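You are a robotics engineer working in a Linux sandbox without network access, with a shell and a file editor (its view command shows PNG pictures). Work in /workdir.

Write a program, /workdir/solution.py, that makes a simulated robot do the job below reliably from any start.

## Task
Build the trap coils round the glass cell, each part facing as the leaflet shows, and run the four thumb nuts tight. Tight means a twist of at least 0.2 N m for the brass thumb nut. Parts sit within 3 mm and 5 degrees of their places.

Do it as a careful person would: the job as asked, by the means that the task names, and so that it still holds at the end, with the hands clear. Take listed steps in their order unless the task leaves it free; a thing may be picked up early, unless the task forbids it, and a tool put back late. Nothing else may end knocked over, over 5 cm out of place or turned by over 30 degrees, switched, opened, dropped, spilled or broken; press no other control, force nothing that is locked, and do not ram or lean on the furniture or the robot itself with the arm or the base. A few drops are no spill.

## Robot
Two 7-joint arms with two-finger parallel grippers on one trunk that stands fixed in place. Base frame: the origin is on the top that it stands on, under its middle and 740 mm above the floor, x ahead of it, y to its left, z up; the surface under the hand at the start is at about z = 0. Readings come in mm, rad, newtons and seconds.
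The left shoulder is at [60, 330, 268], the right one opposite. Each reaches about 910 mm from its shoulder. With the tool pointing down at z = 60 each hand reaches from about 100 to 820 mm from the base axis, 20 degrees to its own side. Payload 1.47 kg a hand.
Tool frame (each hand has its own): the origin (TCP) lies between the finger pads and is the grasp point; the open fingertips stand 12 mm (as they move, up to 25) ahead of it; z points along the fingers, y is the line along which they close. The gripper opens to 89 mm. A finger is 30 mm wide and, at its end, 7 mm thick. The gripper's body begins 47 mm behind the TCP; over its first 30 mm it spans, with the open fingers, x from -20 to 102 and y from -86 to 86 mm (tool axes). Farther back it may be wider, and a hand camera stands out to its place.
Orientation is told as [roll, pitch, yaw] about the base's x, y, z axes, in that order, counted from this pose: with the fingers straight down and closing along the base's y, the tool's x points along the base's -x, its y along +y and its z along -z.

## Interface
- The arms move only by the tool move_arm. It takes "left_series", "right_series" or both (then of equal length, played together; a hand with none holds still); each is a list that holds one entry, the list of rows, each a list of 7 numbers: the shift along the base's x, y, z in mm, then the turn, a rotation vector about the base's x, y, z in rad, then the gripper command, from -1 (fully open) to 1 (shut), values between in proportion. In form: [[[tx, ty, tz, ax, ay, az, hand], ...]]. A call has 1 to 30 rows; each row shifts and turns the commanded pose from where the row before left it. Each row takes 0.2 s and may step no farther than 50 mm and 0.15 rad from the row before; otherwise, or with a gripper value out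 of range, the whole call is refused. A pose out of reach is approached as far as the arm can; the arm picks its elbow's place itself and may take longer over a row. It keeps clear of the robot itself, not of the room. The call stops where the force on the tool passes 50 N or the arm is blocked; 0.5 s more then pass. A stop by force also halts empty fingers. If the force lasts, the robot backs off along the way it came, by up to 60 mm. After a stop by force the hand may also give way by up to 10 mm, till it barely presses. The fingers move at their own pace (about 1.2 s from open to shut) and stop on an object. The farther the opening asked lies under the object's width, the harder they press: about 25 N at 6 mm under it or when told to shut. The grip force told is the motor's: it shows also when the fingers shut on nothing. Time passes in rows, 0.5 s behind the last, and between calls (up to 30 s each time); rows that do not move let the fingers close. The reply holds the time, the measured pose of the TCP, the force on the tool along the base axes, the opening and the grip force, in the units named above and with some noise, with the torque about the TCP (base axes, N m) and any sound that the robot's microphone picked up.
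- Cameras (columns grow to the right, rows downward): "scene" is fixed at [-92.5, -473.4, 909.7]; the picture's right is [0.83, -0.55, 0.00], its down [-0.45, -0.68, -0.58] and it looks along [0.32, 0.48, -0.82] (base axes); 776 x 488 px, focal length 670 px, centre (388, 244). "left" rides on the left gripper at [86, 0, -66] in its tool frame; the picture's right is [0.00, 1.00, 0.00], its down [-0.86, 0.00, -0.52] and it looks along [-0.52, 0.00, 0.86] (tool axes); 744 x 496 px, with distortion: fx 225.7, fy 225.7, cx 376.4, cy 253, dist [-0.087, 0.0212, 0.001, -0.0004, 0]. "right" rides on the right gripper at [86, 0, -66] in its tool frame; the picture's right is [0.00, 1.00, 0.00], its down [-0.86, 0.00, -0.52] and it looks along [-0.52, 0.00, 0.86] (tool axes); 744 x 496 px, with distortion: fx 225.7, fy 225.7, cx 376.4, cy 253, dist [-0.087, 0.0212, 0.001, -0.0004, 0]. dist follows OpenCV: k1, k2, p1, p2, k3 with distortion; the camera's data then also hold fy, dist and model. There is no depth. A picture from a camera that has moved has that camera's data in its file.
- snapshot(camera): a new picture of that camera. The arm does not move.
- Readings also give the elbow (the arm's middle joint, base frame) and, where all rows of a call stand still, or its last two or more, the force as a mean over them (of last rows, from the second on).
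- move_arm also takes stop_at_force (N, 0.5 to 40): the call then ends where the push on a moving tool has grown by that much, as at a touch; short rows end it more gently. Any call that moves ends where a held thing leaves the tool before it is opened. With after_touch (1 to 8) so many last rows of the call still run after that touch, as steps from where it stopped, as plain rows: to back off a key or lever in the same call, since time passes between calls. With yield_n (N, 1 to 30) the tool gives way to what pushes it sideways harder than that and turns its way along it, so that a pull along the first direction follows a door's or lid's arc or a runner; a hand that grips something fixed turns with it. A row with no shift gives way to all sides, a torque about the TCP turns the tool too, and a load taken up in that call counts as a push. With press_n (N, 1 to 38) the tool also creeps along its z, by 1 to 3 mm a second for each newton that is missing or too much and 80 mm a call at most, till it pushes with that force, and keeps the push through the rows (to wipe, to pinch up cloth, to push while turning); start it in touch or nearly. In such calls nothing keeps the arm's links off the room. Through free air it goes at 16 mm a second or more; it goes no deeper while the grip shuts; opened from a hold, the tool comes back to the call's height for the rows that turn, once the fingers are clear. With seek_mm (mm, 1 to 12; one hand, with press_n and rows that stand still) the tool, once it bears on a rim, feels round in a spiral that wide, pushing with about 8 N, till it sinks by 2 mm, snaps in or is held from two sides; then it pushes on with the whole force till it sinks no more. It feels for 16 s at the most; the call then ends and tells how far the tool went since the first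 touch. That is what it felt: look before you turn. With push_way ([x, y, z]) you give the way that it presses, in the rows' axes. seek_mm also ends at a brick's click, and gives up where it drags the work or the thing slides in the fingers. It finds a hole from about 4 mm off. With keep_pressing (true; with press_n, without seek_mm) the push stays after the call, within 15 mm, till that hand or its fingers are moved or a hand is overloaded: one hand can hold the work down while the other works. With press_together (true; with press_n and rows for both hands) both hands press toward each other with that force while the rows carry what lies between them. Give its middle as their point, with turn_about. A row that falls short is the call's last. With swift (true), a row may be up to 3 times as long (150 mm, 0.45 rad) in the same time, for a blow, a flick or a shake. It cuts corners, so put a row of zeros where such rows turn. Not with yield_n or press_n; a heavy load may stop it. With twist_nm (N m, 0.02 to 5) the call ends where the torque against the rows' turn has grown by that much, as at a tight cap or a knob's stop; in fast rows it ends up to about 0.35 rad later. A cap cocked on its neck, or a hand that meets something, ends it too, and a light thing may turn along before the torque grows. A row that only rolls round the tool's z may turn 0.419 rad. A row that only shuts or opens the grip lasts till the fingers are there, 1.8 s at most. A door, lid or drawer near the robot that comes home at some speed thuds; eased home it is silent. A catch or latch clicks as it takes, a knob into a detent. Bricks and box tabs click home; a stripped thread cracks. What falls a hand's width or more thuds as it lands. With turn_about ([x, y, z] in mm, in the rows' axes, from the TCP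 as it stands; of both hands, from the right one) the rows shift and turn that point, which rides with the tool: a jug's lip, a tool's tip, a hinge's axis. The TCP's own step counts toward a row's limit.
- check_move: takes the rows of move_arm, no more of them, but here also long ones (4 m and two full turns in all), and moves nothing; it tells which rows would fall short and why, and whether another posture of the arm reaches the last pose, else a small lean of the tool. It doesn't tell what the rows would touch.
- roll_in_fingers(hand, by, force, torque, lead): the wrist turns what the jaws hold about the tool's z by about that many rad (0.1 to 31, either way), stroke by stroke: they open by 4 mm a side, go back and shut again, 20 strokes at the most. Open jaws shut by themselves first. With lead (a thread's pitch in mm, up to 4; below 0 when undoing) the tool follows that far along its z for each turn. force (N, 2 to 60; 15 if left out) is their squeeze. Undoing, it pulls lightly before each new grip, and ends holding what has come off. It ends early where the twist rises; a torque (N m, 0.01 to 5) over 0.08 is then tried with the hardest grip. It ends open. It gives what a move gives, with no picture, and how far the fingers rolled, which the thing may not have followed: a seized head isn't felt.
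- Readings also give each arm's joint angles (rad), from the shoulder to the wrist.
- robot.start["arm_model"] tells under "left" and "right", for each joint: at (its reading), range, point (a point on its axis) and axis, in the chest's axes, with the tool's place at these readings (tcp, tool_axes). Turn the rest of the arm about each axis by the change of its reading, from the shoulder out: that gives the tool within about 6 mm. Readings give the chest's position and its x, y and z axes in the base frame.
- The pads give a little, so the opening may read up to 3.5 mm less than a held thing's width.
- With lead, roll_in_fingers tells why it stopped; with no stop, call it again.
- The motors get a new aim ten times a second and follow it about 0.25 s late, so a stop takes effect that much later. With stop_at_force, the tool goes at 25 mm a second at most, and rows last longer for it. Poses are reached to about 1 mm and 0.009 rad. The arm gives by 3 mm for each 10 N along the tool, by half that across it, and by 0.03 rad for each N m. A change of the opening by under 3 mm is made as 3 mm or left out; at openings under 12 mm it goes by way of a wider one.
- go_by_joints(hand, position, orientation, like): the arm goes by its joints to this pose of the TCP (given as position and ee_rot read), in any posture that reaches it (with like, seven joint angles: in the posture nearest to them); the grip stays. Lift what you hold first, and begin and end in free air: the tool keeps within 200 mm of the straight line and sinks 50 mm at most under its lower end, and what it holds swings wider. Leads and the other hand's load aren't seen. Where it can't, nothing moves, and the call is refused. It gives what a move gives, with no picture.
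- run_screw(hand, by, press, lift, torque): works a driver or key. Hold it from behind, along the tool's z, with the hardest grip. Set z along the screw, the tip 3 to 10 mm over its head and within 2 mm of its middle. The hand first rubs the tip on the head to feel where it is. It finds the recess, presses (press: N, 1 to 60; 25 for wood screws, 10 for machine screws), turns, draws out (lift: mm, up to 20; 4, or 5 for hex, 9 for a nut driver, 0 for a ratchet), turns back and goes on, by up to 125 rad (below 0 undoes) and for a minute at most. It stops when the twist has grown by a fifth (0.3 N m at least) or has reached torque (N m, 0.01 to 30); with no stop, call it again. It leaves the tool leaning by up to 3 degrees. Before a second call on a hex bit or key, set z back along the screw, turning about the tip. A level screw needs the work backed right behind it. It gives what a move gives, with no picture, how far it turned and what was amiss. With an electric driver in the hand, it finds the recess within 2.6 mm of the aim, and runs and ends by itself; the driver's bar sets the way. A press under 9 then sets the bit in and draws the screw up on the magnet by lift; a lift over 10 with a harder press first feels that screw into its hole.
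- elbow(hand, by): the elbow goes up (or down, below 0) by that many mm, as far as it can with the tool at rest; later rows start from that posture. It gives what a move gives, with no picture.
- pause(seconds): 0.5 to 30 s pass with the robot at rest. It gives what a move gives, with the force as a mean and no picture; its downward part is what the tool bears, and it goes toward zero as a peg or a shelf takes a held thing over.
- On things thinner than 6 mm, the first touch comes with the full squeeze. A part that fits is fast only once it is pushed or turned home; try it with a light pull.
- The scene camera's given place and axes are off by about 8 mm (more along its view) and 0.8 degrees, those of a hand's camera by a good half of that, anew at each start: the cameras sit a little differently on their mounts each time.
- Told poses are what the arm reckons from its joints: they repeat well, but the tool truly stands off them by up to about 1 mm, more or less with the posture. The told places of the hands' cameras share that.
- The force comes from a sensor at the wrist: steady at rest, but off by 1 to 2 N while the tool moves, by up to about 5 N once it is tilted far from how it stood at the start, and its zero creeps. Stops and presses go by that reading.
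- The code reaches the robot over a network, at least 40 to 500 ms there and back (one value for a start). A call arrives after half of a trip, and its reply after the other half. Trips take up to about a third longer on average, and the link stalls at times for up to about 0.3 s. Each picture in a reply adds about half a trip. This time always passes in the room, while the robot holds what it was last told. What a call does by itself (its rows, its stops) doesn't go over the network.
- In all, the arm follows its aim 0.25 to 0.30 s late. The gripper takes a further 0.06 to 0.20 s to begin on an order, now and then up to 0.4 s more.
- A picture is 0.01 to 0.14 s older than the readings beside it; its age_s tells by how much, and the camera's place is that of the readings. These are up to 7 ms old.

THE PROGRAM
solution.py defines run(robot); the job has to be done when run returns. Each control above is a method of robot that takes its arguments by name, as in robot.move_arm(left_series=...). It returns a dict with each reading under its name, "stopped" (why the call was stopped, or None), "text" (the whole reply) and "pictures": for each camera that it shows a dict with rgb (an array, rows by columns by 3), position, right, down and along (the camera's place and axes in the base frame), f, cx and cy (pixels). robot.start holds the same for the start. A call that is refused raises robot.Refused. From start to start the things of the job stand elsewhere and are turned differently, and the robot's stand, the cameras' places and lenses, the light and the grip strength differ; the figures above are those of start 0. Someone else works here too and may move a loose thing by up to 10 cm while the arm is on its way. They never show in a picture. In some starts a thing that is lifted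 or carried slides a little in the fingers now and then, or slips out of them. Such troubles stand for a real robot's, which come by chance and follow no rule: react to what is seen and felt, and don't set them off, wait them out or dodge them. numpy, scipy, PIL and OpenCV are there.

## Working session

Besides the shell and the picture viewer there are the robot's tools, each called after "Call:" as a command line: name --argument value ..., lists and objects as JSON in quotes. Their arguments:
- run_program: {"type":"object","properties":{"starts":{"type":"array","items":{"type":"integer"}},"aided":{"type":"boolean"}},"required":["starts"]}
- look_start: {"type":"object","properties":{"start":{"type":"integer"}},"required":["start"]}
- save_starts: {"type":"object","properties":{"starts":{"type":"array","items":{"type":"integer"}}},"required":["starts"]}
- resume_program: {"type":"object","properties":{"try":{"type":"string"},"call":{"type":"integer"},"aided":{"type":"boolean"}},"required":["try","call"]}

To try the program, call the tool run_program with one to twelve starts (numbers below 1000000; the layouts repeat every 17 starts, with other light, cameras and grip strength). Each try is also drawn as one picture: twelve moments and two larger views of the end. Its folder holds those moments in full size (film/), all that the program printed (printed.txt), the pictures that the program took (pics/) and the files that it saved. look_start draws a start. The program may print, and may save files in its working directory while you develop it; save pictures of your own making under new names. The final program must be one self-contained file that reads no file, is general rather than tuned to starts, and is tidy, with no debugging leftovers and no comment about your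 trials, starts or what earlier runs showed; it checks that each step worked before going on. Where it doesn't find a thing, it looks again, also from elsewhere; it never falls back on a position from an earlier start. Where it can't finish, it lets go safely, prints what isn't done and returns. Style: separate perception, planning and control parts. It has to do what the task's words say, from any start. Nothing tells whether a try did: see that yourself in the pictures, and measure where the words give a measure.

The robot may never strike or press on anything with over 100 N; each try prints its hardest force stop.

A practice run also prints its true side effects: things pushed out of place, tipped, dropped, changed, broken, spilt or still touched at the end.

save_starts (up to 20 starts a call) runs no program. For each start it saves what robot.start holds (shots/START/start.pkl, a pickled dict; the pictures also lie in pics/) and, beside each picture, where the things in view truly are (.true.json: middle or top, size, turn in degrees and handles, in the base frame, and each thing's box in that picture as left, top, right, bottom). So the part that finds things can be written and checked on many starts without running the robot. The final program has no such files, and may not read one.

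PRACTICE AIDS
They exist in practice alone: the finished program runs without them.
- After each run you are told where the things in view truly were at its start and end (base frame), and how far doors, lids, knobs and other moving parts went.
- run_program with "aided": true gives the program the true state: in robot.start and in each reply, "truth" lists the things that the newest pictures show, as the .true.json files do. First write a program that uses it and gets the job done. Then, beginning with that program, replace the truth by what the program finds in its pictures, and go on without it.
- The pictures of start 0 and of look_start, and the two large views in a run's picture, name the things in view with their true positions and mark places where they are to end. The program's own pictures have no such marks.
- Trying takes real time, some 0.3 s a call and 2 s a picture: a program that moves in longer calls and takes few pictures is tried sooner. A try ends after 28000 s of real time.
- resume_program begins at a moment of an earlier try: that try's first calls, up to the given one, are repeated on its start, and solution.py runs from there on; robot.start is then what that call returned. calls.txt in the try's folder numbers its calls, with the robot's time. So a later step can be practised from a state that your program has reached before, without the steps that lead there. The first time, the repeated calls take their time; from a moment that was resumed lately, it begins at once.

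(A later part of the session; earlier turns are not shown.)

```bash
cd /workdir && cat dev/p5.py; cat dev/dbg.py dev/drop.py dev/quick.py; cat /tmp/lg.sh
```

```text
# =============================================================================================
# Control: one hand
# =============================================================================================

class Setback(Exception):
    """A step went wrong in a way that another attempt may mend."""


def after(pose, row):
    return Pose(pose.t + row[:3], spin(row[3:6]) @ pose.R)


def rows_between(start, poses, opening, step, turn_step):
    """The rows that lead from start through these poses, in the steps that the robot counts in."""
    rows, command = [], float(np.clip(1 - 2 * opening / FULL_OPENING, -1, 1))
    for pose in poses:
        shift, turn = pose.t - start.t, spin_of(pose.R @ start.R.T)
        parts = max(1, math.ceil(max(np.linalg.norm(shift) / step, np.linalg.norm(turn) / turn_step)))
        shares = np.linspace(0, 1, parts + 1)[:, None]
        totals = np.hstack([np.round(shares * shift, 1), np.round(shares * turn, 3)])
        rows += [[*change, command] for change in np.diff(totals, axis=0).round(3).tolist()]
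        start = after(start, totals[-1])
    return rows


class Hand:
    """One arm with its gripper and camera.

    Its load is a Thing placed in the tool frame, where plumb is the way that was up when it was taken.
    """

    def __init__(self, robot, name):
        self.robot, self.name = robot, name
        self.arm, self.camera = Arm(1 if name == "left" else -1), Camera()
        self.offset, self.eye = np.zeros(3), None
        self.load, self.jaws, self.plumb = None, None, UP
        self._read(robot.start)
        self.aim, self.asked = self.tool, self.opening

    def _read(self, reply):
        def value(key):
            return reply[f"{self.name}_{key}"]

        turn = Rotation.from_euler("xyz", value("ee_rot")).as_matrix() @ DOWNWARD
        self.tool = Pose(value("position") + self.offset, turn)
        self.opening, self.force = value("gripper_width"), np.array(value("ft_force"))
        self.twist = math.pi + self.arm.side * value("joint angles")[6]
        self.fell_short = any("out of reach" in key for key in reply)
        self.stopped = reply.get("stopped") or ("out of reach" if self.fell_short else "")

    def correct_readings(self, by):
        self.offset = self.offset + by
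        self.tool, self.aim = self.tool.shifted(by), self.aim.shifted(by)

    @property
    def holding(self):
        return self.load is not None and self.opening > self.jaws.width - 7

    @property
    def hold(self):
        return Hold(self.load.pose.inverse(), self.jaws, 0.0)

    @property
    def carried(self):
        return Thing(self.load.kind, self.tool @ self.load.pose)

    def points(self, opening=None):
        """Points on the hand and its load, in the tool frame, as it goes to that opening."""
        now = round(self.opening)
        points = hand_points(max(now, opening or 0), min(now, opening or now))
        return points if self.load is None else np.vstack([points, self.load.points])

    def follow(self, poses, step=48.0, **options):
        """Moves through the poses. Tells whether it got to the end without a stop."""
        rows = rows_between(self.aim, poses, self.asked, step, 0.148)
        for first in range(0, len(rows), 30):
            batch = rows[first:first + 30]
            self._read(self.robot.move_arm(**{f"{self.name}_series": [batch]}, **options))
            self.aim = reduce(after, batch, self.aim)
            astray = (np.linalg.norm(self.aim.t - self.tool.t) > 5
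                      or np.linalg.norm(spin_of(self.aim.R @ self.tool.R.T)) > 0.05)
            if self.stopped or astray:
                self.aim = self.tool
                return False
        return True

    def shift(self, by, **options):
        return self.follow([self.aim.shifted(by)], **options)

    def lower(self, height, step=5.0, force=5.0, way=UP):
        """Goes straight to that height of the TCP along way. Tells whether it touched nothing."""
        line = self.aim
        free = self.shift((height - line.t @ way) * way, step=step, stop_at_force=force)
        on_line = line.shifted((self.tool.t - line.t) @ way * way)
        if self.stopped and np.linalg.norm(on_line.t - self.tool.t) < 2:
            self.aim = on_line
        return free

    def bear_down(self, lowest):
        """Goes down till a light push gets it no farther, and gives the TCP's height under that push."""
        while not self.lower(lowest, step=1.5, force=4.0):
            touched = self.tool.t[2]
            self.shift(-2 * UP)
            height = self.tool.t[2]
            if height > touched - 1.5 or height < lowest:
                self.shift((height - self.aim.t[2]) * UP)
                return height
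        return self.tool.t[2]

    def grip(self, opening):
        self.asked = opening
        self.follow([self.aim])

    def settle(self, goal, keys, within=0.3):
        """Goes to a pose so closely that the key points, in the tool frame, are within so much.

        The joints stick a little, so each correction is made along with a dip from above.
        """
        self.follow([goal], step=5.0, stop_at_force=6.0)
        for _ in range(6):
            misses = goal.apply(keys) - self.tool.apply(keys)
            if self.stopped or np.hypot(*misses.T[:2]).max() < within:
                break
            turn = 0.7 * spin_of(goal.R @ self.tool.R.T)
            aim = self.aim.turned(turn, self.tool.apply(keys).mean(axis=0))
            aim = aim.shifted(0.7 * misses.mean(axis=0) * [1, 1, 0])
            self.follow([aim.shifted(4 * UP), aim])
        return not self.stopped

    def look(self):
        self.follow([self.aim])
        picture = self.robot.snapshot(camera=self.name)["pictures"][self.name]
        view = View(picture, self.camera, self.tool, self.opening)
        self.eye = self.tool.local(view.pose.t)
        return view

    def reach(self, poses, opening):
        """Asks the robot how many of the poses it can go through, as far as one question allows."""
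        rows = np.array(rows_between(self.aim, poses, opening, math.inf, math.inf))[:30]
        lengths, turns = [np.cumsum(np.linalg.norm(part, axis=1)) for part in np.hsplit(rows[:, :6], 2)]
        rows = rows[(lengths < 3900) & (turns < 1.95 * TURN)]
        answer = self.robot.check_move(**{f"{self.name}_series": [rows.tolist()]})
        short = [re.search(r"\d+", text) for key, text in answer.items() if "fall short" in key]
        return int(short[0].group()) - 1 if short else len(poses)

    def roll(self, by, force, torque, lead):
        """Turns what is between the jaws, stroke by stroke. Tells how far, and whether it is tight."""
        reply = self.robot.roll_in_fingers(hand=self.name, by=by, force=force, torque=torque, lead=lead)
        self._read(reply)
        self.aim, self.asked, self.load = self.tool, self.opening, None
        return reply.get("fingers rolled", 0.0), "torque asked for" in self.stopped


# ---- debug hooks (development only)
import pickle, time, functools, sys, os, resource
np.set_printoptions(precision=2, suppress=True, linewidth=200)
_LOG = open('log.txt', 'w'); _ST = {'clock': 0.0, 'n': 0, 'calls': 0, 'truth': None}
def _say(*a): print(f"{_ST['clock']:7.1f} c{_ST['calls']}", *a, file=_LOG, flush=True)
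def _wrap(cls, name, after=None, before=None):
    f = getattr(cls, name) if cls else globals()[name]
    @functools.wraps(f)
    def g(*a, **k):
        b = before(*a, **k) if before else None
        r = f(*a, **k)
        if after: after(r, b, *a, **k)
        return r
    setattr(cls, name, g) if cls else globals().__setitem__(name, g)
_print = print
def print(*a, **k):
    if 'file' not in k: _say('PRINT', *a); a = (f"{_ST['clock']:.0f}",) + a
    _print(*a, **k)
class _Robot:
    def __init__(s, r): s.r = r; s.start = r.start; s.Refused = r.Refused
    def __getattr__(s, n):
        def call(**k):
            try: rep = getattr(s.r, n)(**k)
            except s.r.Refused as e: _say('REFUSED', n, e); raise
            _ST['calls'] += 1; _ST['clock'] = rep.get('clock', _ST['clock']); _ST['rep'] = rep
            if n == 'snapshot': _ST['pic'] = rep['pictures'][k['camera']]; _ST['truth'] = rep.get('truth')
            if n == 'check_move' and any('fall' in x for x in rep): _say('CHECK', [v[:150] for x, v in rep.items() if 'fall' in x])
            if n != 'snapshot' and n != 'check_move':
                odd = {x: v for x, v in rep.items() if ('reach' in x or not x.startswith(('left', 'right', 'chest', 'stopped'))) and x not in ('arm_model', 'truth', 'clock', 'text', 'pictures', 'taken', 'fingers rolled', 'strokes', 'head pan, tilt') and not (x.startswith('touch') and 'stop_at_force' in k)}
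                st = rep.get('stopped')
                odd = {x: v for x, v in odd.items() if 'stops so far' not in x}
                if odd or (st and not ('stop_at_force' in k and ('touch' in st or 'as much as was asked' in st)) and 'torque asked' not in st): _say('  ODD', n, st, odd)
            return rep
        return call
def _state(h): return f"{h.name[0]} p{h.tool.t} F{h.force} w{h.opening} tw{h.twist:.2f}" + (' STOP' if h.stopped else '')
def _look(v, b, h):
    p = dict(_ST['pic']); p['rgb'] = cv2.imencode('.png', p['rgb'])[1]; v.index = _ST['n']; _ST['n'] += 1
    os.makedirs('views', exist_ok=True)
    sc = _ST['b'].scene
    pickle.dump(dict(pic=p, name=h.name, tool=(h.tool.t, h.tool.R), opening=h.opening, corr=(h.camera.correction.t, h.camera.correction.R), shift=h.camera.shift,
                     load=h.load and (h.load.kind.name, h.load.pose.t, h.load.pose.R), loose=[(t.kind.name, t.pose.t, t.pose.R) for t in sc.loose],
                     mounted=[(t.kind.name, t.pose.t, t.pose.R) for t in sc.mounted], truth=_ST['truth'], clock=_ST['clock']), open(f'views/{v.index}.pkl', 'wb'))
    _say(f'  view {v.index}', _state(h))
_wrap(Hand, 'look', _look)
_wrap(Hand, 'lower', lambda r, b, h, z, **k: _say(f'  lower {z:.1f}', _state(h)))
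_wrap(Hand, 'grip', lambda r, b, h, w: _say(f'  grip {w}', _state(h)))
_wrap(Hand, 'roll', lambda r, b, h, *a: _say('  roll', r, _state(h), 'tilt', round(math.pi - h.tool.tilt, 3)))
_wrap(Hand, 'settle', lambda r, b, h, goal, keys, *a: _say('  settle', _ST['calls'] - b, f"miss {np.hypot(*(goal.apply(keys) - h.tool.apply(keys)).T[:2]).max():.2f}", _state(h)), lambda *a: _ST['calls'])
def _refit(r, b, thing, views, others, tight, loose, axes=None):
    ax = thing.pose.R if axes is None else axes
    _say(f'  refit {sys._getframe(2).f_code.co_name} {thing.kind.name} q{r[1]:.2f} d{(r[0].pose.t - thing.pose.t) @ ax} r{spin_of(r[0].pose.R @ thing.pose.R.T) @ ax * 1000}')
_wrap(None, 'refit', _refit)
def _review(r, b, sc, view, target):
    _say('  review', ' | '.join(f"{'*' if t is target else ''}{t.kind.name} {'LOST' if t not in sc.loose else (t.middle - m)[:2]} q{match(t, [view], sc.things)[0]:.2f}" for t, m in b if flat_distance(m, target.middle) < 160))
_wrap(Scene, 'review', _review, lambda sc, *a: [(t, t.middle) for t in sc.loose if t.kind in JAWS])
def _search(r, b, sc, views, *a):
    _say('SEARCH', [v.index for v in views], 'MISSING', [k.name for k in STOCK if sc.missing(k)], ' | '.join(f"{t.kind.name} {t.middle.round()} t{math.degrees(t.pose.tilt):.0f}" for t in sc.loose if t not in b))
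_wrap(Scene, 'search', _search, lambda sc, *a: list(sc.loose))
_wrap(Workplace, 'gauge', lambda r, b, w, h, *a: _say('GAUGE', h.name, h.camera.correction.t, spin_of(h.camera.correction.R) * 1000, 'shift', h.camera.shift, 'offset', h.offset, 'stand', w.scene.stand.pose.t, math.degrees(w.scene.stand.pose.yaw)))
_wrap(Builder, 'choose', lambda m, b, *a: _say('MOVE none') if m is None else _say('MOVE', m.thing.kind.name, m.thing.middle, 'arm', m.arm.side, 'seat' if m.rest is None else f'relay {m.rest.t} t{math.degrees(m.rest.tilt):.0f}', f'from t{math.degrees(m.thing.pose.tilt):.0f} w{m.hold.jaws.width} roll{m.pick.R[2, 1]:.2f}', 'lean', round(180 - math.degrees(m.pick.tilt)), round(180 - math.degrees(m.put.tilt)), f'twist {m.arm.polar(m.pick)[5]:.1f} {m.arm.polar(m.put)[5]:.1f} D{m.arm.stretch(m.pick):.0f}'))
_wrap(Builder, 'present', lambda put, b, s, h, step, p: _say(f'INSERT {step.kind.name} seated {put.t} entry {put.t[2] + step.entry - step.seat.t[2]:.1f}'))
_wrap(Builder, 'try_at', lambda r, b, s, h, entry: _say(f'  TRY {sys._getframe(2).f_code.co_name} {entry.t} sunk {r:.2f}'))
_wrap(Builder, 'slide', lambda r, b, s, h, z: _say(f'  SLIDE {r} {h.tool.t[2] - z:.2f}'))
_wrap(Builder, 'nestle', lambda r, b, s, h, z: _say(f'  NESTLE {r} {h.tool.t[2] - z:.2f} moved {((h.tool.t - b) @ s.scene.stand.pose.R)}'), lambda s, h, z: h.tool.t)
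_wrap(Hand, 'bear_down', lambda r, b, h, z: _say(f'  bear {r:.2f}', _state(h)))
_wrap(Builder, 'run_down', lambda r, b, *a: _say('RUNDOWN', sys._getframe(2).f_code.co_name, r))
_wrap(Planner, 'best_drag', lambda r, b, p, t: _say('DRAG', t.kind.name, t.middle, r and (r[0].side, r[1].t, round(180 - math.degrees(r[1].tilt)), r[2])))
_wrap(Builder, 'lay_out', lambda r, b, s, h, rest: _say('LAID', rest.t, _state(h)))
def _audit(r, b, sc, views):
    _say('AUDIT', [v.index for v in views], 'stand moved', sc.stand.pose.t - b[0].t, round(math.degrees(sc.stand.pose.yaw - b[0].yaw), 2), ' | '.join(f"{t.kind.name} {'LOST ' * (t not in sc.mounted)}{match(t, views, sc.besides(t))[0]:.2f}/{match(t, views, sc.besides(t))[1]}" for t in b[1]))
_wrap(Scene, 'audit', _audit, lambda sc, views: (sc.stand.pose, list(sc.mounted)))
_wrap(Builder, '__init__', lambda r, b, s, robot: _ST.update(b=s))
import fcntl, ctypes, gc
def _lock(*a, **k):
    f = open('/tmp/heavy.lock' + str(os.getpid() % 2), 'w'); fcntl.flock(f, fcntl.LOCK_EX); return f
def _unlock(r, f, *a, **k):
    gc.collect()
    try: ctypes.CDLL(None).malloc_trim(0)
    except Exception: pass
    f.close()
_wrap(Scene, 'search', _unlock, _lock); _wrap(None, 'rough_rings', _unlock, _lock)
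_run = run
def run(robot):
    cv2.setNumThreads(1)
    _run(_Robot(robot))
    _say('END cpu', round(time.process_time()), 'rss', resource.getrusage(resource.RUSAGE_SELF).ru_maxrss // 1024)

# ---- development only: lets carried parts fall, to exercise the recovery
_rng = np.random.default_rng(); _DROP = {'rows': None, 'n': 0, 'done': set()}
DROP_CHANCE = {'glass cell': 0.2, 'red coil': 0.3, 'blue coil': 0.3, 'copper plate': 0.25, 'spacer': 0.12, 'thumb nut': 0.12}
_close_on = Builder.close_on
def _close(self, hand, thing, pick):
    _close_on(self, hand, thing, pick)
    _DROP['rows'] = None
    if len(self.scene.mounted) not in _DROP['done'] and _rng.random() < DROP_CHANCE[thing.kind.name]:
        _DROP['rows'] = 'stand' if _rng.random() < 0.7 else int(_rng.integers(4, 25))
    _DROP['done'].add(len(self.scene.mounted))
Builder.close_on = _close
_getattr = _Robot.__getattr__
def _dropping(s, n):
    call = _getattr(s, n)
    if n != 'move_arm': return call
    def move(**k):
        key = next(x for x in k if x.endswith('series')); rows = k[key][0]; hand = next(h for h in _ST['b'].hands if key.startswith(h.name))
        if _DROP['rows'] is None or hand.load is None or 'stop_at_force' in k:
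            if 'stop_at_force' in k and hand.load is not None: _DROP['rows'] = None
            return call(**k)
        if _DROP['rows'] == 'stand':
            stand = _ST['b'].scene.stand.pose; poses = [hand.aim]
            for row in rows: poses.append(after(poses[-1], np.array(row)))
            near = [i for i, p in enumerate(poses) if i and flat_distance((p @ hand.load.pose).t, stand.t) < 120]
            if not near or len(rows) < 3: return call(**k)
            count = int(_rng.choice(near))
        elif len(rows) < _DROP['rows']:
            _DROP['rows'] -= len(rows); return call(**k)
        else: count = _DROP['rows']
        rows = rows[:count]; _DROP['rows'] = None
        call(**{key: [rows]}); call(**{key: [[[0] * 6 + [1 - 2 * (hand.jaws.opening + 6) / FULL_OPENING]]]})
        call(**{key: [[[0, 0, 25, 0, 0, 0, 1 - 2 * (hand.jaws.opening + 6) / FULL_OPENING]] * 2]})
        rep = dict(call(**{key: [[[0] * 6 + [1]]]})); rep['stopped'] = 'dropped on purpose'
        _say('DROPPED', hand.load.kind.name, rep[hand.name + '_position'], 'S', _ST['b'].scene.stand.pose.local(rep[hand.name + '_position']))
        return rep
    return move
_Robot.__getattr__ = _dropping

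# ---- development only: leave out the slow screwing
Builder.run_down = lambda self, hand, foot: True
Builder.tighten = lambda self, nut: True
#!/bin/sh
# lg.sh run start from to
grep -E "MOVE|DROPPED|PRINT|SEARCH|DRAG|LAID|AUDIT|ODD|CHECK|REFUSED" /workdir/runs/$1_start$2/log.txt | awk -v a=${3:-0} -v b=${4:-99999} '$1>=a && $1<=b' | sed -E 's/; the commanded pose.*//; s/array//g' | tr -s ' ' | cut -c1-${5:-190}
```

```bash
cd /workdir && sed -n 1,330p dev/p6.py
```

```text
# =============================================================================================
# Control: getting about and looking
# =============================================================================================

# Places of the left hand's TCP and its yaw for the first look; the right hand mirrors them.
SURVEY = [(400, 150, 0), (300, 110, 90), (280, 150, 180), (330, 480, 200), (330, 480, 270),
          (420, 450, -15)]
SURVEY_HEIGHT, SEARCH_HEIGHT = 300.0, 220.0
THREE_SIDES, FOUR_SIDES = (1.1, 3.1, 5.2), (0.8, 2.4, 3.9, 5.5)


class Workplace:
    """The two hands and what they know of the table. One works while the other is parked."""

    def __init__(self, robot):
        self.hands = [Hand(robot, "left"), Hand(robot, "right")]
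        self.scene = Scene()
        self.parked = []

    def rise(self, hand, height=TRAVEL_HEIGHT):
        lift = raised(hand.aim, hand.points(), height).t - hand.aim.t
        if lift[2] > 2:
            hand.shift(lift, step=20.0)

    def route(self, hand, goal, opening=None):
        points = hand.points(opening)
        return hand.arm.route(raised(hand.aim, points), hand.twist, goal, points, Relief(self.scene))

    def travel(self, hand, goal, opening=None):
        """Goes straight up and then round to a goal at travel height."""
        self.use(hand)
        self.rise(hand)
        route = self.route(hand, goal, opening)
        if route is None:
            raise Setback(f"the {hand.name} hand has no clear way")
        hand.asked = opening or hand.asked
        if not hand.follow(route):
            raise Setback(f"the {hand.name} hand was stopped on its way")

    def park(self, hand):
        if hand not in self.parked:
            self.rise(hand)
            route = self.route(hand, hand.arm.tool_at([340, 0.66 * hand.arm.side, SURVEY_HEIGHT,
                                                       0, 0, math.pi]))
            if route is None or not hand.follow(route):
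                raise Setback(f"the {hand.name} hand can't be parked")
            self.parked.append(hand)

    def use(self, hand):
        for other in self.hands:
            if other is not hand:
                self.park(other)
        self.parked = [other for other in self.parked if other is not hand]

    def views_from(self, hand, poses):
        """Pictures from those of the poses that the hand can get to."""
        views = []
        for pose in poses:
            try:
                self.travel(hand, pose, None if hand.load else FULL_OPENING)
                views.append(hand.look())
            except Setback as setback:
                print(f"One view is left out: {setback}.")
        return views

    def overview(self, shift=0.0):
        views = []
        for hand in self.hands:
            side = hand.arm.side
            views += self.views_from(hand, [
                upright_tool(x + shift, side * (y + shift), SURVEY_HEIGHT, side * math.radians(yaw))
                for x, y, yaw in SURVEY])
        return views

    def poses_round(self, hand, spot, height, out, twists):
        """Upright poses round a spot, each that far out on its camera's side, or as near as may be."""
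        relief, points = Relief(self.scene), hand_points(FULL_OPENING, FULL_OPENING)
        bearing = hand.arm.polar(upright_tool(*spot, 0))[1]
        poses = []
        for twist in sorted(twists, reverse=hand.twist > math.pi):
            x, y, _ = spot - out * about_z(bearing + twist)[:, 0]
            polar = hand.arm.polar(upright_tool(x, y, height, bearing + twist))
            for inward, rise in product((0, 60, 120), (0, 60, 130)):
                pose = hand.arm.tool_at(np.clip(polar + [-inward, 0, rise, 0, 0, 0],
                                                [200, -3, 0, 0, 0, 0.6], [600, 3, 400, 0, 0, 5.7]))
                if hand.arm.cost(pose.shifted(-15 * UP), points, relief) < 3:
                    poses.append(pose)
                    break
        return poses

    def survey(self):
        """Finds everything on the table, and how each camera sits on its hand."""
        for hand in self.hands:
            self.rise(hand, SURVEY_HEIGHT - 12)
        scene, views = self.scene, self.overview()
        scene.table = find_table(views)
        rings = rough_rings(views, scene.table)
        for hand in self.hands:
            calibrate(hand.camera, [view for view in views if view.camera is hand.camera],
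                      [Thing(ring.kind, ring.pose) for ring in rings], [], (6, 4, 3, 2, 1.5, 1, 1))
        scene.search(views, scene.table)
        if any(scene.missing(kind) for kind in STOCK):
            scene.search(views + self.overview(shift=-50.0), scene.table)
        if scene.stand is None:
            raise Setback("the stand is not to be seen")
        for index, hand in enumerate(reversed(self.hands)):
            self.gauge(hand, [view for view in views if view.camera is hand.camera], index == 0)
        scene.refine(views)

    def gauge(self, hand, views, first):
        """Refines a camera's mount from close over the stand, and agrees on the stand's place."""
        scene = self.scene
        poses = self.poses_round(hand, scene.stand.pose.t, 170.0, 0.0, FOUR_SIDES)
        close = self.views_from(hand, poses)
        marks = [Thing(thing.kind, thing.pose) for thing in scene.loose if thing.kind in RINGS]
        stand = Thing(STAND, scene.stand.pose)
        calibrate(hand.camera, views + close, marks + [stand], [], (2, 1.5, 1, 1))
        fit(stand, close or views, marks, ON_LEVEL, (1.5, 1))
        if first:
            scene.move_stand(stand.pose)
        elif flat_distance(stand.pose.t, scene.stand.pose.t) < 3:
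            hand.camera.shift = scene.stand.pose.t - stand.pose.t
        hand.correct_readings(reading_offset(views + close) + hand.camera.shift)

    def views_round(self, spot, sides):
        hand = min(self.hands, key=lambda hand: (flat_distance(hand.arm.shoulder, spot)
                                                 + 200 * (hand in self.parked)))
        return self.views_from(hand, self.poses_round(hand, spot * [1, 1, 0], SEARCH_HEIGHT, 50.0, sides))

    def check_stand(self):
        """Makes sure of the stand's place and of what is mounted on it."""
        views = self.views_round(self.scene.stand.pose.t, FOUR_SIDES)
        if views:
            self.scene.audit(views)

    def look_round(self, spot):
        views = self.views_round(spot, THREE_SIDES)
        if views:
            self.scene.search(views, self.scene.round_about(spot, 220))

    def look_all_over(self, shift):
        self.scene.search(self.overview(shift), self.scene.table)

    def seek(self, kind, spot):
        """Looks round a spot, then round the stand, then all over, till one more such part is found."""
        for hand in self.hands:
            self.rise(hand, SEARCH_HEIGHT - 30)
        missing = self.scene.missing(kind)
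        for look, where in ((self.look_round, spot), (self.look_round, self.scene.stand.pose.t),
                            (self.look_all_over, 0.0), (self.look_all_over, -50.0)):
            if 0 < self.scene.missing(kind) == missing and where is not None:
                look(where)

    def find(self, kind):
        """The loose parts of a kind. Whatever has gone from its place is looked for first."""
        scene = self.scene
        lost = [thing for thing in scene.last_seen if thing not in scene.sought]
        scene.sought += lost
        for thing in lost:
            self.seek(thing.kind, thing.middle)
        if not scene.of(kind) and not any(thing.kind is kind for thing in lost):
            self.seek(kind, None)
        return scene.of(kind)


# =============================================================================================
# Control: the job
# =============================================================================================

LOOK_HEIGHT = 75.0
ATTEMPTS = 20

# A nut has to take the first twist. The second is a margin, which a weak grip may not give.
TIGHT_TWIST, FINAL_TWIST = 0.25, 0.3
RUNNING_GRIP, FINAL_GRIP = 15.0, 30.0
NUT_PITCH = 1.0
NUT_RUN = (NUT_RESTING - NUT_TIGHT) / NUT_PITCH * TURN

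# Between what depths a part sinks when it has found its way. A nut that sinks more is beside its rod.
SINKING = {NUT: (1.9, 4.5), CELL: (1.8, math.inf), **{kind: (4.5, math.inf) for kind in (SPACER, *RINGS)}}

# Rounds of offsets at which a part is tried. Those on the rods reach farthest along the camera's
# line of sight. Those on the cradle lie toward its low front wall, from where the cell is drawn back.
LATTICE = sorted(((1.4 * (i + j % 2 / 2), 1.2 * j, 0.0) for i in range(-5, 6) for j in range(-3, 4)),
                 key=lambda spot: math.hypot(spot[0] / 1.6, spot[1]))
ROD_FEELERS = [LATTICE[:9], LATTICE[:19], LATTICE[:3] + LATTICE[19:37]]
CRADLE_FEELERS = [[(0.6 * k, ahead, 0.0) for k in sorted(range(-most, most + 1), key=abs)]
                  for ahead, most in ((-3.0, 2), (-4.5, 3), (-4.5, 5))]


def key_points(kind):
    """The points of a part that have to meet the rods or the cradle."""
    if kind in RINGS:
        return np.array([(x, y, 0.0) for x, y in RODS])
    return np.array([(0, -23, 0), (0, 23, 0)] if kind is CELL else [(0, 0, 0)], float)


def sits(part, seat):
    """Whether a part is on its seat. A nut may be anywhere along its thread."""
    off = part.pose.t - seat.t
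    below = NUT_RESTING - NUT_TIGHT if part.kind is NUT else 0.0
    turned = part.pose.tilt if part.kind in ROUND else np.linalg.norm(spin_of(part.pose.R @ seat.R.T))
    return math.hypot(off[0], off[1], max(off[2], -off[2] - below, 0)) < 3 and turned < 0.085


class Builder:
    """Goes through the leaflet's steps and checks each one."""

    def __init__(self, robot):
        self.robot, self.place = robot, Workplace(robot)
        self.scene, self.hands = self.place.scene, self.place.hands
        self.tight, self.shaken = [], False

    def planner(self, kind):
        return Planner([hand.arm for hand in self.hands], self.scene, kind)

    def hand_of(self, arm):
        return next(hand for hand in self.hands if hand.arm is arm)

    def build(self):
        self.place.survey()
        for _ in range(2 * len(STEPS)):
            if self.pending():
                self.persist(self.mount, self.pending()[0])
        for nut in [part for part in self.scene.mounted if part.kind is NUT]:
            self.persist(self.tighten, nut)
            self.tight.append(nut)
        self.place.check_stand()
        if self.pending():
            raise Setback("not all parts are seen on their seats")

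    def pending(self):
        """The steps whose seats are empty."""
        scene = self.scene
        return [step for step in STEPS
                if not any(part.kind is step.kind
                           and np.linalg.norm(scene.stand.pose.local(part.pose.t) - step.seat.t) < 12
                           for part in scene.mounted)]

    def undone(self):
        loose = len(RODS) - len(self.tight)
        return ([f"mounting a {step.kind.name}" for step in self.pending()]
                + [f"making sure that {loose} of the nuts are tight"] * (loose > 0))

    def persist(self, action, subject):
        """Repeats an action till it tells that it is done."""
        for _ in range(ATTEMPTS):
            try:
                self.free_hands()
                if action(subject):
                    return
            except (Setback, self.robot.Refused) as setback:
                print(f"{subject.kind.name.capitalize()}: {setback}.")
        raise Setback(f"all attempts with a {subject.kind.name} failed")

    def mount(self, step):
        """Takes a part for this step. Tells whether it's seated, or an earlier step has come undone."""
        scene, things = self.scene, self.place.find(step.kind)
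        fallen = [thing for thing in things if scene.on_stand(thing)]
        if self.shaken and not fallen:
            self.shaken = False
            self.place.check_stand()
            if self.pending()[0] is not step:
                return True
        if not things:
            raise Setback("none is to be seen")
        for thing in things:
            if step.kind is not CELL and sits(thing, scene.stand.pose @ step.seat):
                scene.loose.remove(thing)
                scene.mounted.append(thing)
                return True
        self.shaken |= bool(fallen)
        move = self.choose(fallen or things, step)
        if move is None:
            self.drag(fallen or things)
            return False
        hand = self.hand_of(move.arm)
        self.take(hand, move)
        if move.rest is not None:
            self.set_down(hand, move.put, move.rest)
            if move.rest.tilt > 0.1:
                hand.arm.failures.append(move.put)
            return False
        self.insert(hand, step, move.put)
        if step.kind is NUT:
            self.run_down(hand, scene.stand.pose.apply(step.seat.t))
        self.let_go(hand)
        self.confirm(hand, step)
        return True

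    def choose(self, things, step):
        """The best move for which there are clear routes and which the robot can make, or None."""
        planner, seat = self.planner(step.kind), self.scene.stand.pose @ step.seat
        for _ in range(80):
            move = planner.best_move(things, seat)
            if move is None:
                break
            hand, jaws = self.hand_of(move.arm), move.hold.jaws
            self.place.use(hand)
            self.place.rise(hand)
            laden = np.vstack([closing(jaws), borne(step.kind, move.hold, move.pick).apply(step.kind.points)])
            lifted = raised(move.pick, laden)
            fetch = self.place.route(hand, raised(move.pick, closing(jaws)), jaws.opening)
            bring = fetch and hand.arm.route(lifted, math.pi, raised(move.put, laden), laden,
                                             Relief(self.scene, without=move.thing))
            if not bring:
                hand.arm.failures.append(move.pick)
                continue
            fetch, bring = thinned(fetch, 12) + [move.pick, lifted], thinned(bring, 12) + [move.put]
            reached = hand.reach(fetch + bring, jaws.opening)
            if reached == len(fetch + bring):
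                return move
            hand.arm.failures.append(move.pick if reached < len(fetch) + len(bring) / 2 else move.put)
        return None

    def drag(self, things):
        """Draws one of these parts toward the open table with the fingertips."""
        for thing in things:
            way = self.planner(thing.kind).best_drag(thing)
            if way is not None:
                hand, start, shift = self.hand_of(way[0]), *way[1:]
                hand.arm.failures.append(start)
                self.place.travel(hand, raised(start, closing(DRAGGING_JAWS)), DRAGGING_JAWS.opening)
                if hand.lower(start.t[2] + 5):
                    hand.bear_down(start.t[2] - 4)
                    hand.shift(shift, step=4.0, stop_at_force=10.0)
                self.scene.lose(thing)
                self.place.rise(hand)
                return
```

```bash
cd /workdir && sed -n 331,640p dev/p6.py
```

```text
        self.scene.lose(things[0])
        raise Setback("there is no way to take it")

    def take(self, hand, move):
        """Looks at the part once more from close by, and takes it."""
        thing, hand.jaws = move.thing, move.hold.jaws
        try:
            pick = self.approach(hand, move)
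            self.close_on(hand, thing, pick)
            self.scene.loose.remove(thing)
            held = hand.tool.inverse() @ thing.pose
            held.t[1] = move.hold.tool.inverse().t[1]
            held = borne(thing.kind, move.hold._replace(tool=held.inverse()), hand.tool)
            hand.load, hand.plumb = Thing(thing.kind, held), along_pads(hand.tool) @ hand.tool.R
            if self.scene.on_stand(thing) or hand.jaws == EAR_JAWS:
                self.ease_off(hand, thing, pick)
        except Setback:
            if thing in self.scene.loose or self.scene.losses(thing):
                hand.arm.failures.append(move.pick)
            raise
        self.place.rise(hand)
        self.check_grip(hand)

    def approach(self, hand, move):
        """Goes over the part and looks. Gives the tool's pose for taking it."""
        thing, points = move.thing, closing(hand.jaws)
        thing.pose = move.pick @ move.hold.tool.inverse()
        hover = hovering(thing, move.pick, hand.jaws)
        over = raised(hover, points, max(LOOK_HEIGHT, thing.top + 15))
        self.place.travel(hand, raised(over, points), hand.jaws.opening)
        if not hand.lower(over.t[2]):
            self.give_up(hand, thing, "something is in the hand's way")
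        self.scene.review(hand.look(), thing)
        if any(lost not in self.scene.sought for lost in self.scene.last_seen):
            raise Setback("things are no longer where they were")
        pick = thing.pose @ move.hold.tool
        if not hand.arm.clearance(pick, points, Relief(self.scene, without=thing)):
            raise Setback("there is no room for the fingers")
        return pick

    def give_up(self, hand, thing, reason):
        """Ends an attempt to take a part. Unless the arm fell short, the part is looked for anew."""
        if hand.fell_short:
            raise Setback("it is out of reach")
        self.scene.lose(thing)
        raise Setback(reason)

    def close_on(self, hand, thing, pick):
        way, hover = way_in(thing, pick, hand.jaws), hovering(thing, pick, hand.jaws)
        hand.settle(hover, [(x, 0, fingertip(hand.jaws.width)) for x in (-15, 15)], 0.4)
        if hand.lower(pick.t @ way + 3, way=way):
            hand.lower(pick.t @ way, step=1.5, way=way)
        try:
            if (hand.tool.t - pick.t) @ way > 2:
                self.give_up(hand, thing, "the fingers came down on something")
            hand.grip(0.0)
            if abs(hand.opening - hand.jaws.width) > 5:
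                hand.grip(hand.jaws.opening)
                self.give_up(hand, thing, "the fingers didn't close on it")
        except Setback:
            hand.lower(max(hover.t @ way, hand.tool.t @ way), force=10.0, way=way)
            raise

    def ease_off(self, hand, thing, pick):
        """Lifts a part gently, and leaves it where it was if it is caught."""
        if not hand.lower(raised(hand.aim, hand.points()).t[2], force=12.0) and hand.holding:
            hand.lower(pick.t[2])
            self.let_go(hand)
            self.scene.last_seen.append(thing)
            raise Setback("it is caught on something")

    def check_grip(self, hand):
        if hand.load is not None and not hand.holding:
            self.scene.last_seen.append(resting(hand.load.kind, hand.carried.middle, 0, 0, 0))
            hand.load = None
            raise Setback("it slipped out of the fingers")

    def bring(self, hand, goal):
        try:
            self.place.travel(hand, goal)
        finally:
            self.check_grip(hand)

    def carry(self, hand, put):
        """Brings the load over that pose and measures how it lies in the fingers."""
        self.bring(hand, raised(put, hand.points()))
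        view = hand.look()
        self.check_grip(hand)
        depth = 2.0 if hand.load.kind in RINGS else 0.05
        part, quality = refit(hand.carried, [view], [], (2, 0.3, depth, 0.003, 0.003, 0.03),
                              (10, 1, 10, 0.03, 0.3, 0.1), hand.tool.R @ axes_with((0, 1, 0), hand.plumb))
        if quality > POOR_MATCH:
            hand.load.pose = hand.tool.inverse() @ part.pose
        return view, quality

    def present(self, hand, step, put):
        """Holds the load over its seat and measures both. Gives the tool's pose for seating it."""
        scene, (view, quality) = self.scene, self.carry(hand, put)
        stand, others = Thing(STAND, scene.stand.pose), scene.besides(scene.stand) + [hand.carried]
        fit(stand, [view], others, (0.06, 0.06, 0, 0, 0, 0.001), (2.5, 1.5, 1, 1))
        if match(stand, [view], others)[0] > POOR_MATCH:
            scene.move_stand(stand.pose)
        seat = scene.stand.pose @ step.seat
        put, hold = aligned(hand.tool, hand.load, seat), hand.hold
        if (quality < POOR_MATCH or not mountable(step.kind, hold)
                or not hand.arm.clearance(put, closing(hold.jaws), Relief(scene, spared=seat.t), -0.5)):
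            raise Setback("it has shifted in the fingers")
        return put

    def insert(self, hand, step, put):
        """Feels the load onto the rods or into the cradle, and measures it anew after each round."""
        depth = step.entry - step.seat.t[2]
        for offsets in CRADLE_FEELERS if step.kind is CELL else ROD_FEELERS:
            put = self.present(hand, step, put)
            entry = put.shifted(depth * UP)
            if step.kind not in RINGS:
                entry = self.sound(hand, entry)
            if entry is not None and self.feel(hand, entry, offsets):
                if (self.nestle if step.kind is CELL else self.slide)(hand, entry.t[2] - depth):
                    return
        self.shaken = True
        raise Setback("it doesn't go on")

    def try_at(self, hand, entry):
        """Lowers the load from just over this pose. Tells how far under it the load comes to bear."""
        keys = hand.load.pose.apply(key_points(hand.load.kind))
        hand.settle(entry.shifted(3 * UP), keys)
        self.check_grip(hand)
        sunk = entry.t[2] - hand.bear_down(entry.t[2] - 7)
        self.check_grip(hand)
        return sunk

    def sound(self, hand, entry):
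        """Touches the rim beside the hole. Gives the pose at which the load truly meets the hole.

        A picture leaves open how far along the line of sight the load is; its height settles that.
        """
        sunk = self.try_at(hand, entry.shifted(5 * entry.R[:, 1]))
        hand.shift((max(sunk, 0) + 3) * UP)
        sight = entry.R @ unit(hand.load.middle - hand.eye)
        along = sunk * sight[2] / (sight[2] ** 2 + 0.1)
        return entry.shifted([-along * sight[0], -along * sight[1], -sunk]) if sunk < 6 else None

    def feel(self, hand, entry, offsets):
        """Tries the load at one offset after the other. Tells whether it sank past the rim."""
        (least, most), opening = SINKING[hand.load.kind], hand.opening
        axes = self.scene.stand.pose.R if hand.load.kind is CELL else about_z(entry.yaw)
        for offset in offsets:
            sunk = self.try_at(hand, entry.shifted(axes @ offset))
            if least < sunk < most:
                return True
            hand.shift((max(sunk, 0) + 3) * UP)
            if not -2.5 < sunk < most or abs(hand.opening - opening) > 1:
                break
        return False

    def slide(self, hand, seated):
        """Slides the load down the rods to that height of the TCP. Tells whether it got near enough."""
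        for _ in range(4):
            if hand.tool.t[2] > seated + 6:
                hand.lower(seated + 4, force=7.0)
            if seated + 1.2 < hand.tool.t[2] <= seated + 8:
                hand.lower(seated - 2, step=1.5, force=4.0)
            if hand.tool.t[2] < seated + 2.5 or not hand.holding:
                return True
            hand.shift(np.append(np.clip(0.15 * hand.force[:2], -1, 1), 2.0))
        return hand.tool.t[2] < seated + 10

    def nestle(self, hand, seated):
        """Draws the cell back against its cradle's wall. Tells whether it then sinks to the floor."""
        back = self.scene.stand.pose.R[:, 1]
        for way in (8.0, 0.6, 0.6, 0.6):
            if hand.tool.t[2] > seated + 1.4:
                hand.shift(0.8 * UP)
                hand.shift(way * back, step=0.6, stop_at_force=4.0)
                hand.bear_down(seated - 2)
                self.check_grip(hand)
        return hand.tool.t[2] <= seated + 1.4

    def run_down(self, hand, foot):
        """Screws down the nut between the jaws, whose underside is at foot. Tells whether it got tight."""
        rolled = 0.0
        while rolled < 1.8 * NUT_RUN:
            more, tight = hand.roll(2 * TURN, RUNNING_GRIP, TIGHT_TWIST, NUT_PITCH)
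            rolled += more
            if tight or hand.stopped or more < 1:
                return tight
            height = max(foot[2] - NUT_PITCH * rolled / TURN, NUT_TIGHT)
            hand.settle(on_nut(foot[0], foot[1], height, hand.tool.yaw + math.pi), [(0, 0, 20)])
        return False

    def let_go(self, hand):
        hand.grip(hand.jaws.opening)
        hand.load = None
        self.place.rise(hand)

    def inspect(self, hand, part, good):
        """Measures a part that the hand has just left, from more sides if it doesn't seem good."""
        hand.shift(25 * UP)
        views, others = [hand.look()], self.scene.besides(part)
        spreads = (1, 1, 3 if part.kind is NUT else 0.3, 0, 0, 0.02), (5, 5, 10, 0.1, 0.1, 0.1)
        seen, quality = refit(part, views, others, *spreads)
        if quality < FAIR_MATCH or not good(seen):
            poses = self.place.poses_round(hand, part.pose.t * [1, 1, 0], 190.0, 30.0, THREE_SIDES)
            seen, quality = refit(part, views + self.place.views_from(hand, poses), others, *spreads)
        return seen, quality

    def confirm(self, hand, step):
        """Checks in a picture that the part sits on its seat."""
        seat = self.scene.stand.pose @ step.seat
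        guess = Thing(step.kind, Pose((*seat.t[:2], NUT_TIGHT)) if step.kind is NUT else seat)
        part, quality = self.inspect(hand, guess, lambda seen: sits(seen, seat))
        self.shaken |= quality < NO_MATCH or not sits(part, seat)
        if quality < NO_MATCH:
            self.scene.last_seen.append(resting(step.kind, part.middle, 0, 0, 0))
            raise Setback("it is not on its seat")
        if not sits(part, seat):
            self.scene.loose.append(part)
            raise Setback("it doesn't sit right")
        if step.kind is NUT:
            guess.pose.t[2] = max(part.pose.t[2], NUT_TIGHT)
        self.scene.mounted.append(guess)

    def tighten(self, nut):
        """Tries a nut once more, now that all are on. Tells whether it is down and tight."""
        way = self.planner(NUT).best_reach(nut)
        if way is None:
            raise Setback("there is no way to get at it")
        hand, tool = self.hand_of(way[0]), way[1]
        hand.jaws = JAWS[NUT]
        try:
            self.place.travel(hand, raised(tool, closing(hand.jaws)), hand.jaws.opening)
        except Setback:
            hand.arm.failures.append(tool)
            raise
        hand.settle(tool.shifted(12 * UP), [(0, 0, 20)])
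        if not hand.lower(tool.t[2], step=1.5):
            raise Setback("the fingers came down on something")
        tight = self.run_down(hand, nut.pose.t)
        hand.roll(1.5, FINAL_GRIP, FINAL_TWIST, NUT_PITCH)
        self.let_go(hand)
        nut.pose.t[2] = NUT_TIGHT
        seen, quality = self.inspect(hand, nut, lambda seen: seen.pose.t[2] < NUT_TIGHT + 2)
        nut.pose.t[2] = max(seen.pose.t[2], NUT_TIGHT)
        return tight and quality > NO_MATCH and nut.pose.t[2] < NUT_TIGHT + 2.5

    def set_down(self, hand, put, rest):
        """Lays the load on the table in that pose and lets it go."""
        if hand.jaws == EAR_JAWS:
            self.lay_out(hand, rest)
            return
        self.carry(hand, put)
        put = raised(aligned(hand.tool, hand.load, rest), hand.points(), 0.0)
        hand.follow([raised(put, hand.points())])
        if hand.lower(put.t[2] + 8):
            hand.lower(put.t[2] - 4, step=1.5, force=3.0)
        self.check_grip(hand)
        off = hand.carried.pose.t - rest.t
        self.scene.loose.append(Thing(hand.load.kind, rest.shifted(off * [1, 1, 0])))
        self.let_go(hand)

    def lay_out(self, hand, rest):
        """Stands a hanging ring on the table and leans it over to that pose, where it is sought anew."""
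        ring = Thing(hand.load.kind, rest)
        top, *arc = [rest @ laying(ring.kind, hand.hold, slope)
                     for slope in np.linspace(QUARTER, LAID_SLOPE, 9)]
        self.bring(hand, top.shifted(TRAVEL_HEIGHT * UP))
        if hand.lower(top.t[2] + 10):
            hand.lower(top.t[2] - 10, step=1.5, force=3.0)
        self.check_grip(hand)
        off = hand.aim.t - top.t - UP
        hand.follow([pose.shifted(off) for pose in arc], step=5.0, stop_at_force=20.0)
        self.scene.last_seen.append(ring)
        self.let_go(hand)

    def free_hands(self):
        """Puts down on a bare spot whatever a hand still holds."""
        for hand in self.hands:
            self.check_grip(hand)
            if hand.load is not None:
                self.place.rise(hand)
                way = self.planner(hand.load.kind).best_relay(hand.arm, hand.hold, hand.tool.t)
                if way is None:
                    raise Setback("there is no place to put it down")
                hand.arm.failures.append(way[0])
                self.set_down(hand, *way)

    def stand_back(self):
        """Leaves the hands empty and clear of the work, whatever has gone before."""
        with suppress(Setback, self.robot.Refused):
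            self.free_hands()
        for hand in sorted(self.hands, key=lambda hand: hand in self.place.parked):
            with suppress(Setback, self.robot.Refused):
                if hand.holding:
                    hand.lower(hand.tool.t[2] - hand.carried.points[:, 2].min() - 4, force=4.0)
                    self.let_go(hand)
                self.place.park(hand)


def run(robot):
    builder = Builder(robot)
    try:
        builder.build()
        print("The trap coils are built and the four thumb nuts are tight.")
    except (Setback, robot.Refused) as reason:
        print(f"Not finished, since {reason}. Not done: {', '.join(builder.undone())}.")
    finally:
        builder.stand_back()
```

```bash
cd /workdir && /tmp/lg.sh 025 62 0 99999 170 | grep -vE "SEARCH" | cut -c1-170 | sed -n 1,70p; echo; ls runs/025_start62 | head; sed -n 100,103p runs/025_start62/calls.txt | cut -c1-300
```

```text
 149.7 c66 MOVE copper plate [461.2 394.86 4. ] arm 1 seat from t0 w30.5 roll0.00 lean 0 0 twist 2.4 4.1 D312
 485.8 c283 PRINT Copper plate: it doesn't sit right.
 485.8 c284 MOVE copper plate [339.32 84.24 25.68] arm 1 relay [375. 315. 0.] t0 from t0 w30.5 roll0.00 lean 0 0 twist 2.6 3.3 D283
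 552.8 c313 AUDIT [29, 30, 31, 32] stand moved [ 0.53 -3.11 0. ] -0.25 
 552.8 c314 MOVE copper plate [375.09 314.68 4. ] arm 1 seat from t0 w30.5 roll0.00 lean 0 0 twist 3.3 2.6 D242
 613.6 c342 MOVE red coil [178.86 -77.24 9.5 ] arm -1 seat from t0 w30.7 roll0.00 lean 0 0 twist 3.7 2.4 D187
 981.7 c582 PRINT Red coil: it doesn't sit right.
 989.5 c584 MOVE red coil [338.76 87.33 38.81] arm 1 relay [375. 315. 0.] t0 from t0 w30.7 roll0.00 lean 0 0 twist 2.6 3.3 D281
 1057.3 c613 AUDIT [45, 46, 47, 48] stand moved [-0.06 -0.11 0. ] 0.04 copper plate 0.58/604
 1057.3 c614 MOVE red coil [374.43 314.93 9.5 ] arm 1 seat from t0 w30.7 roll0.00 lean 0 0 twist 3.3 2.6 D241
 1104.6 c637 MOVE glass cell [219.88 315.08 22. ] arm 1 seat from t0 w30.0 roll0.00 lean 30 30 twist 2.2 3.8 D123
 1461.4 c871 PRINT Glass cell: it doesn't go on.
 1505.9 c892 AUDIT [57, 58, 59, 60] stand moved [0.16 0.12 0. ] -0.02 copper plate 0.39/211 | red coil 0.63/604
 1505.9 c893 MOVE glass cell [344.21 330.23 22. ] arm 1 seat from t0 w30.0 roll0.00 lean 0 0 twist 3.1 4.0 D209
 1588.8 c937 MOVE spacer [ 565.04 -313.27 28.8 ] arm -1 seat from t0 w15.2 roll0.00 lean 0 0 twist 3.1 3.2 D431
 1649.2 c969 MOVE spacer [484.92 -64.97 28.8 ] arm 1 seat from t0 w15.2 roll0.00 lean 0 0 twist 3.1 2.6 D502
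 1709.2 c1001 MOVE spacer [ 184.7 -168.55 28.8 ] arm -1 seat from t0 w15.2 roll0.00 lean 0 0 twist 3.0 4.1 D135
 1776.3 c1040 MOVE spacer [ 600.18 -176.04 28.8 ] arm -1 seat from t0 w15.2 roll0.00 lean 0 0 twist 1.3 3.8 D487
 1875.6 c1097 MOVE blue coil [344.5 -98.85 9.5 ] arm -1 seat from t0 w30.7 roll0.00 lean 0 0 twist 3.6 3.9 D278
 1907.2 c1112 DROPPED blue coil [319.9, 40.3, 212.3] S [ 38.02 -29.41 212.3 ]
 1907.2 c1112 PRINT Blue coil: it slipped out of the fingers.
 1948.9 c1123 MOVE blue coil [344.57 -18.84 23.97] arm 1 relay [345. 300. 0.] t0 from t20 w30.7 roll-0.24 lean 20 0 twist 3.4 3.3 D451
 2022.7 c1154 AUDIT [82, 83, 84, 85] stand moved [-0.14 -0.29 0. ] -0.06 copper plate 0.32/144 | red coil 0.64/359 | glass cell 0.43/538 | spacer 0.54/208 | spacer 0.57/2
 2022.7 c1155 MOVE blue coil [344.34 299.74 9.5 ] arm 1 seat from t0 w30.7 roll0.00 lean 0 0 twist 3.3 2.6 D214
 2079.4 c1185 MOVE copper plate [ 74.77 148.76 4. ] arm 1 seat from t0 w30.5 roll0.00 lean 0 0 twist 4.0 2.6 D125
 2105.9 c1196 PRINT Copper plate: the fingers came down on something.
 2119.5 c1204 MOVE copper plate [ 74.58 148.28 4. ] arm 1 seat from t0 w30.5 roll0.00 lean 0 0 twist 4.0 2.6 D126
 2184.2 c1235 MOVE thumb nut [ 434.49 -357.34 7.5 ] arm -1 seat from t0 w25.2 roll0.00 lean 0 0 twist 3.2 3.2 D300
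 2254.6 c1279 MOVE thumb nut [ 469.96 -140.4 7.5 ] arm -1 seat from t0 w25.2 roll0.00 lean 0 0 twist 3.8 3.2 D376
 2283.8 c1293 ODD move_arm None {'heard': 'thud'}
 2287.1 c1295 DROPPED thumb nut [427.3, 31.0, 212.9] S [ 72.19 72.97 212.9 ]
 2287.1 c1295 PRINT Thumb nut: it slipped out of the fingers.
 2304.7 c1305 MOVE thumb nut [ 265.41 -370.54 7.5 ] arm -1 seat from t0 w25.2 roll0.00 lean 0 0 twist 3.1 3.2 D134
 2402.8 c1363 MOVE thumb nut [ 283.39 -238.06 15.5 ] arm -1 seat from t0 w25.2 roll0.00 lean 0 0 twist 4.3 3.1 D166
 2436.7 c1378 DROPPED thumb nut [290.9, 112.1, 212.9] S [-38.83 -40.41 212.9 ]
 2436.7 c1378 PRINT Thumb nut: it slipped out of the fingers.
 2470.9 c1389 MOVE thumb nut [442.92 20.04 7.57] arm 1 relay [435. -60. 14.9] t180 from t178 w25.2 roll-0.02 lean 2 0 twist 2.5 2.9 D418
 2522.1 c1408 MOVE thumb nut [434.52 -60.67 7.4 ] arm -1 relay [438.75 -66.5 12.9 ] t90 from t180 w25.2 roll-0.00 lean 60 30 twist 2.9 1.8 D260
 2575.0 c1427 MOVE thumb nut [434.93 -60.03 12.9 ] arm 1 relay [ 372.44 -109.43 5.03] t43 from t90 w25.2 roll0.00 lean 30 17 twist 2.8 2.1 D352
 2602.5 c1438 ODD move_arm None {'left hand out of reach, approached as far as the arm can': 'row 12 (row 12: joint 1 at its end (1 is at the shoulder); short by 4.0 mm a
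 2602.5 c1438 PRINT Thumb nut: the left hand was stopped on its way.
 2629.1 c1448 CHECK ['row 18, 19, 20 (row 18: joint 3, 5 at its end (1 is at the shoulder); short by 6.0 mm and 0.07 rad; another posture of the arm reaches the last pose
 2629.1 c1449 CHECK ['row 18, 19, 20, 21, 22 (row 18: joint 3, 5 at its end (1 is at the shoulder); short by 4.0 mm and 0.087 rad; another posture of the arm reaches the 
 2635.6 c1451 MOVE thumb nut [360.74 -90.48 10.52] arm 1 relay [360. -90. 0.] t0 from t43 w25.2 roll0.00 lean 43 0 twist 4.4 3.0 D369
 2646.3 c1453 ODD move_arm None {'left hand out of reach, approached as far as the arm can': 'row 11 (row 11: joint 1 at its end (1 is at the shoulder); short by 5.0 mm a
 2646.3 c1453 PRINT Thumb nut: it is out of reach.
 2658.1 c1456 CHECK ['row 17, 18, 19 (row 17: joint 5 at its end (1 is at the shoulder); short by 10.0 mm and 0.105 rad; another posture of the arm reaches the last pose)
 2658.1 c1457 CHECK ['row 19, 20, 21 (row 19: joint 3, 5 at its end (1 is at the shoulder); short by 21.0 mm and 0.122 rad; another posture of the arm reaches the last po
 2658.1 c1458 CHECK ['row 22, 23, 24 (row 22: joint 3, 5 at its end (1 is at the shoulder); short by 3.0 mm and 0.052 rad; another posture of the arm reaches the last pos
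 2673.9 c1460 MOVE thumb nut [360.74 -90.48 10.52] arm 1 relay [285. -90. 0.] t0 from t43 w25.2 roll0.00 lean 43 0 twist 1.3 3.2 D370
 2688.1 c1465 PRINT Thumb nut: things are no longer where they were.
 2699.4 c1470 ODD move_arm None {'left hand out of reach, approached as far as the arm can': 'row 12 (row 12: joint 1 at its end (1 is at the shoulder); short by 2.0 mm a
 2699.4 c1470 PRINT One view is left out: the left hand was stopped on its way.
 2705.7 c1474 MOVE thumb nut [366.76 -90.51 8.8 ] arm 1 seat from t5 w25.2 roll0.00 lean 5 0 twist 4.5 3.0 D450
 2736.8 c1488 PRINT Thumb nut: it has shifted in the fingers.
 2761.5 c1498 MOVE thumb nut [405.28 -59.64 7.5 ] arm -1 seat from t0 w25.2 roll0.00 lean 0 0 twist 3.3 3.0 D363
 2846.0 c1548 ODD move_arm None {'right hand out of reach, approached as far as the arm can': 'row 7 (row 7: joint 6, 7 at its end (1 is at the shoulder); short by 4.0 mm
 2846.0 c1548 PRINT One view is left out: the right hand was stopped on its way.
 2847.2 c1549 ODD move_arm None {'right hand out of reach, approached as far as the arm can': 'row 1 (row 1: joint 6, 7 at its end (1 is at the shoulder); short by 22.0 m
 2847.2 c1549 PRINT One view is left out: the right hand was stopped on its way.
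 2857.1 c1555 AUDIT [124, 125] stand moved [-0.37 -2.46 0. ] 3.55 copper plate 0.09/48 | red coil 0.12/53 | glass cell 0.37/185 | spacer 0.27/47 | spacer 0.03/48 | spacer
 2857.1 c1555 PRINT The trap coils are built and the four thumb nuts are tight.

calls.txt
film
film.png
log.txt
pics
printed.txt
solution.py
views
100 214.2 s move_arm
101 215.5 s move_arm
102 216.7 s move_arm
103 218.2 s move_arm
```

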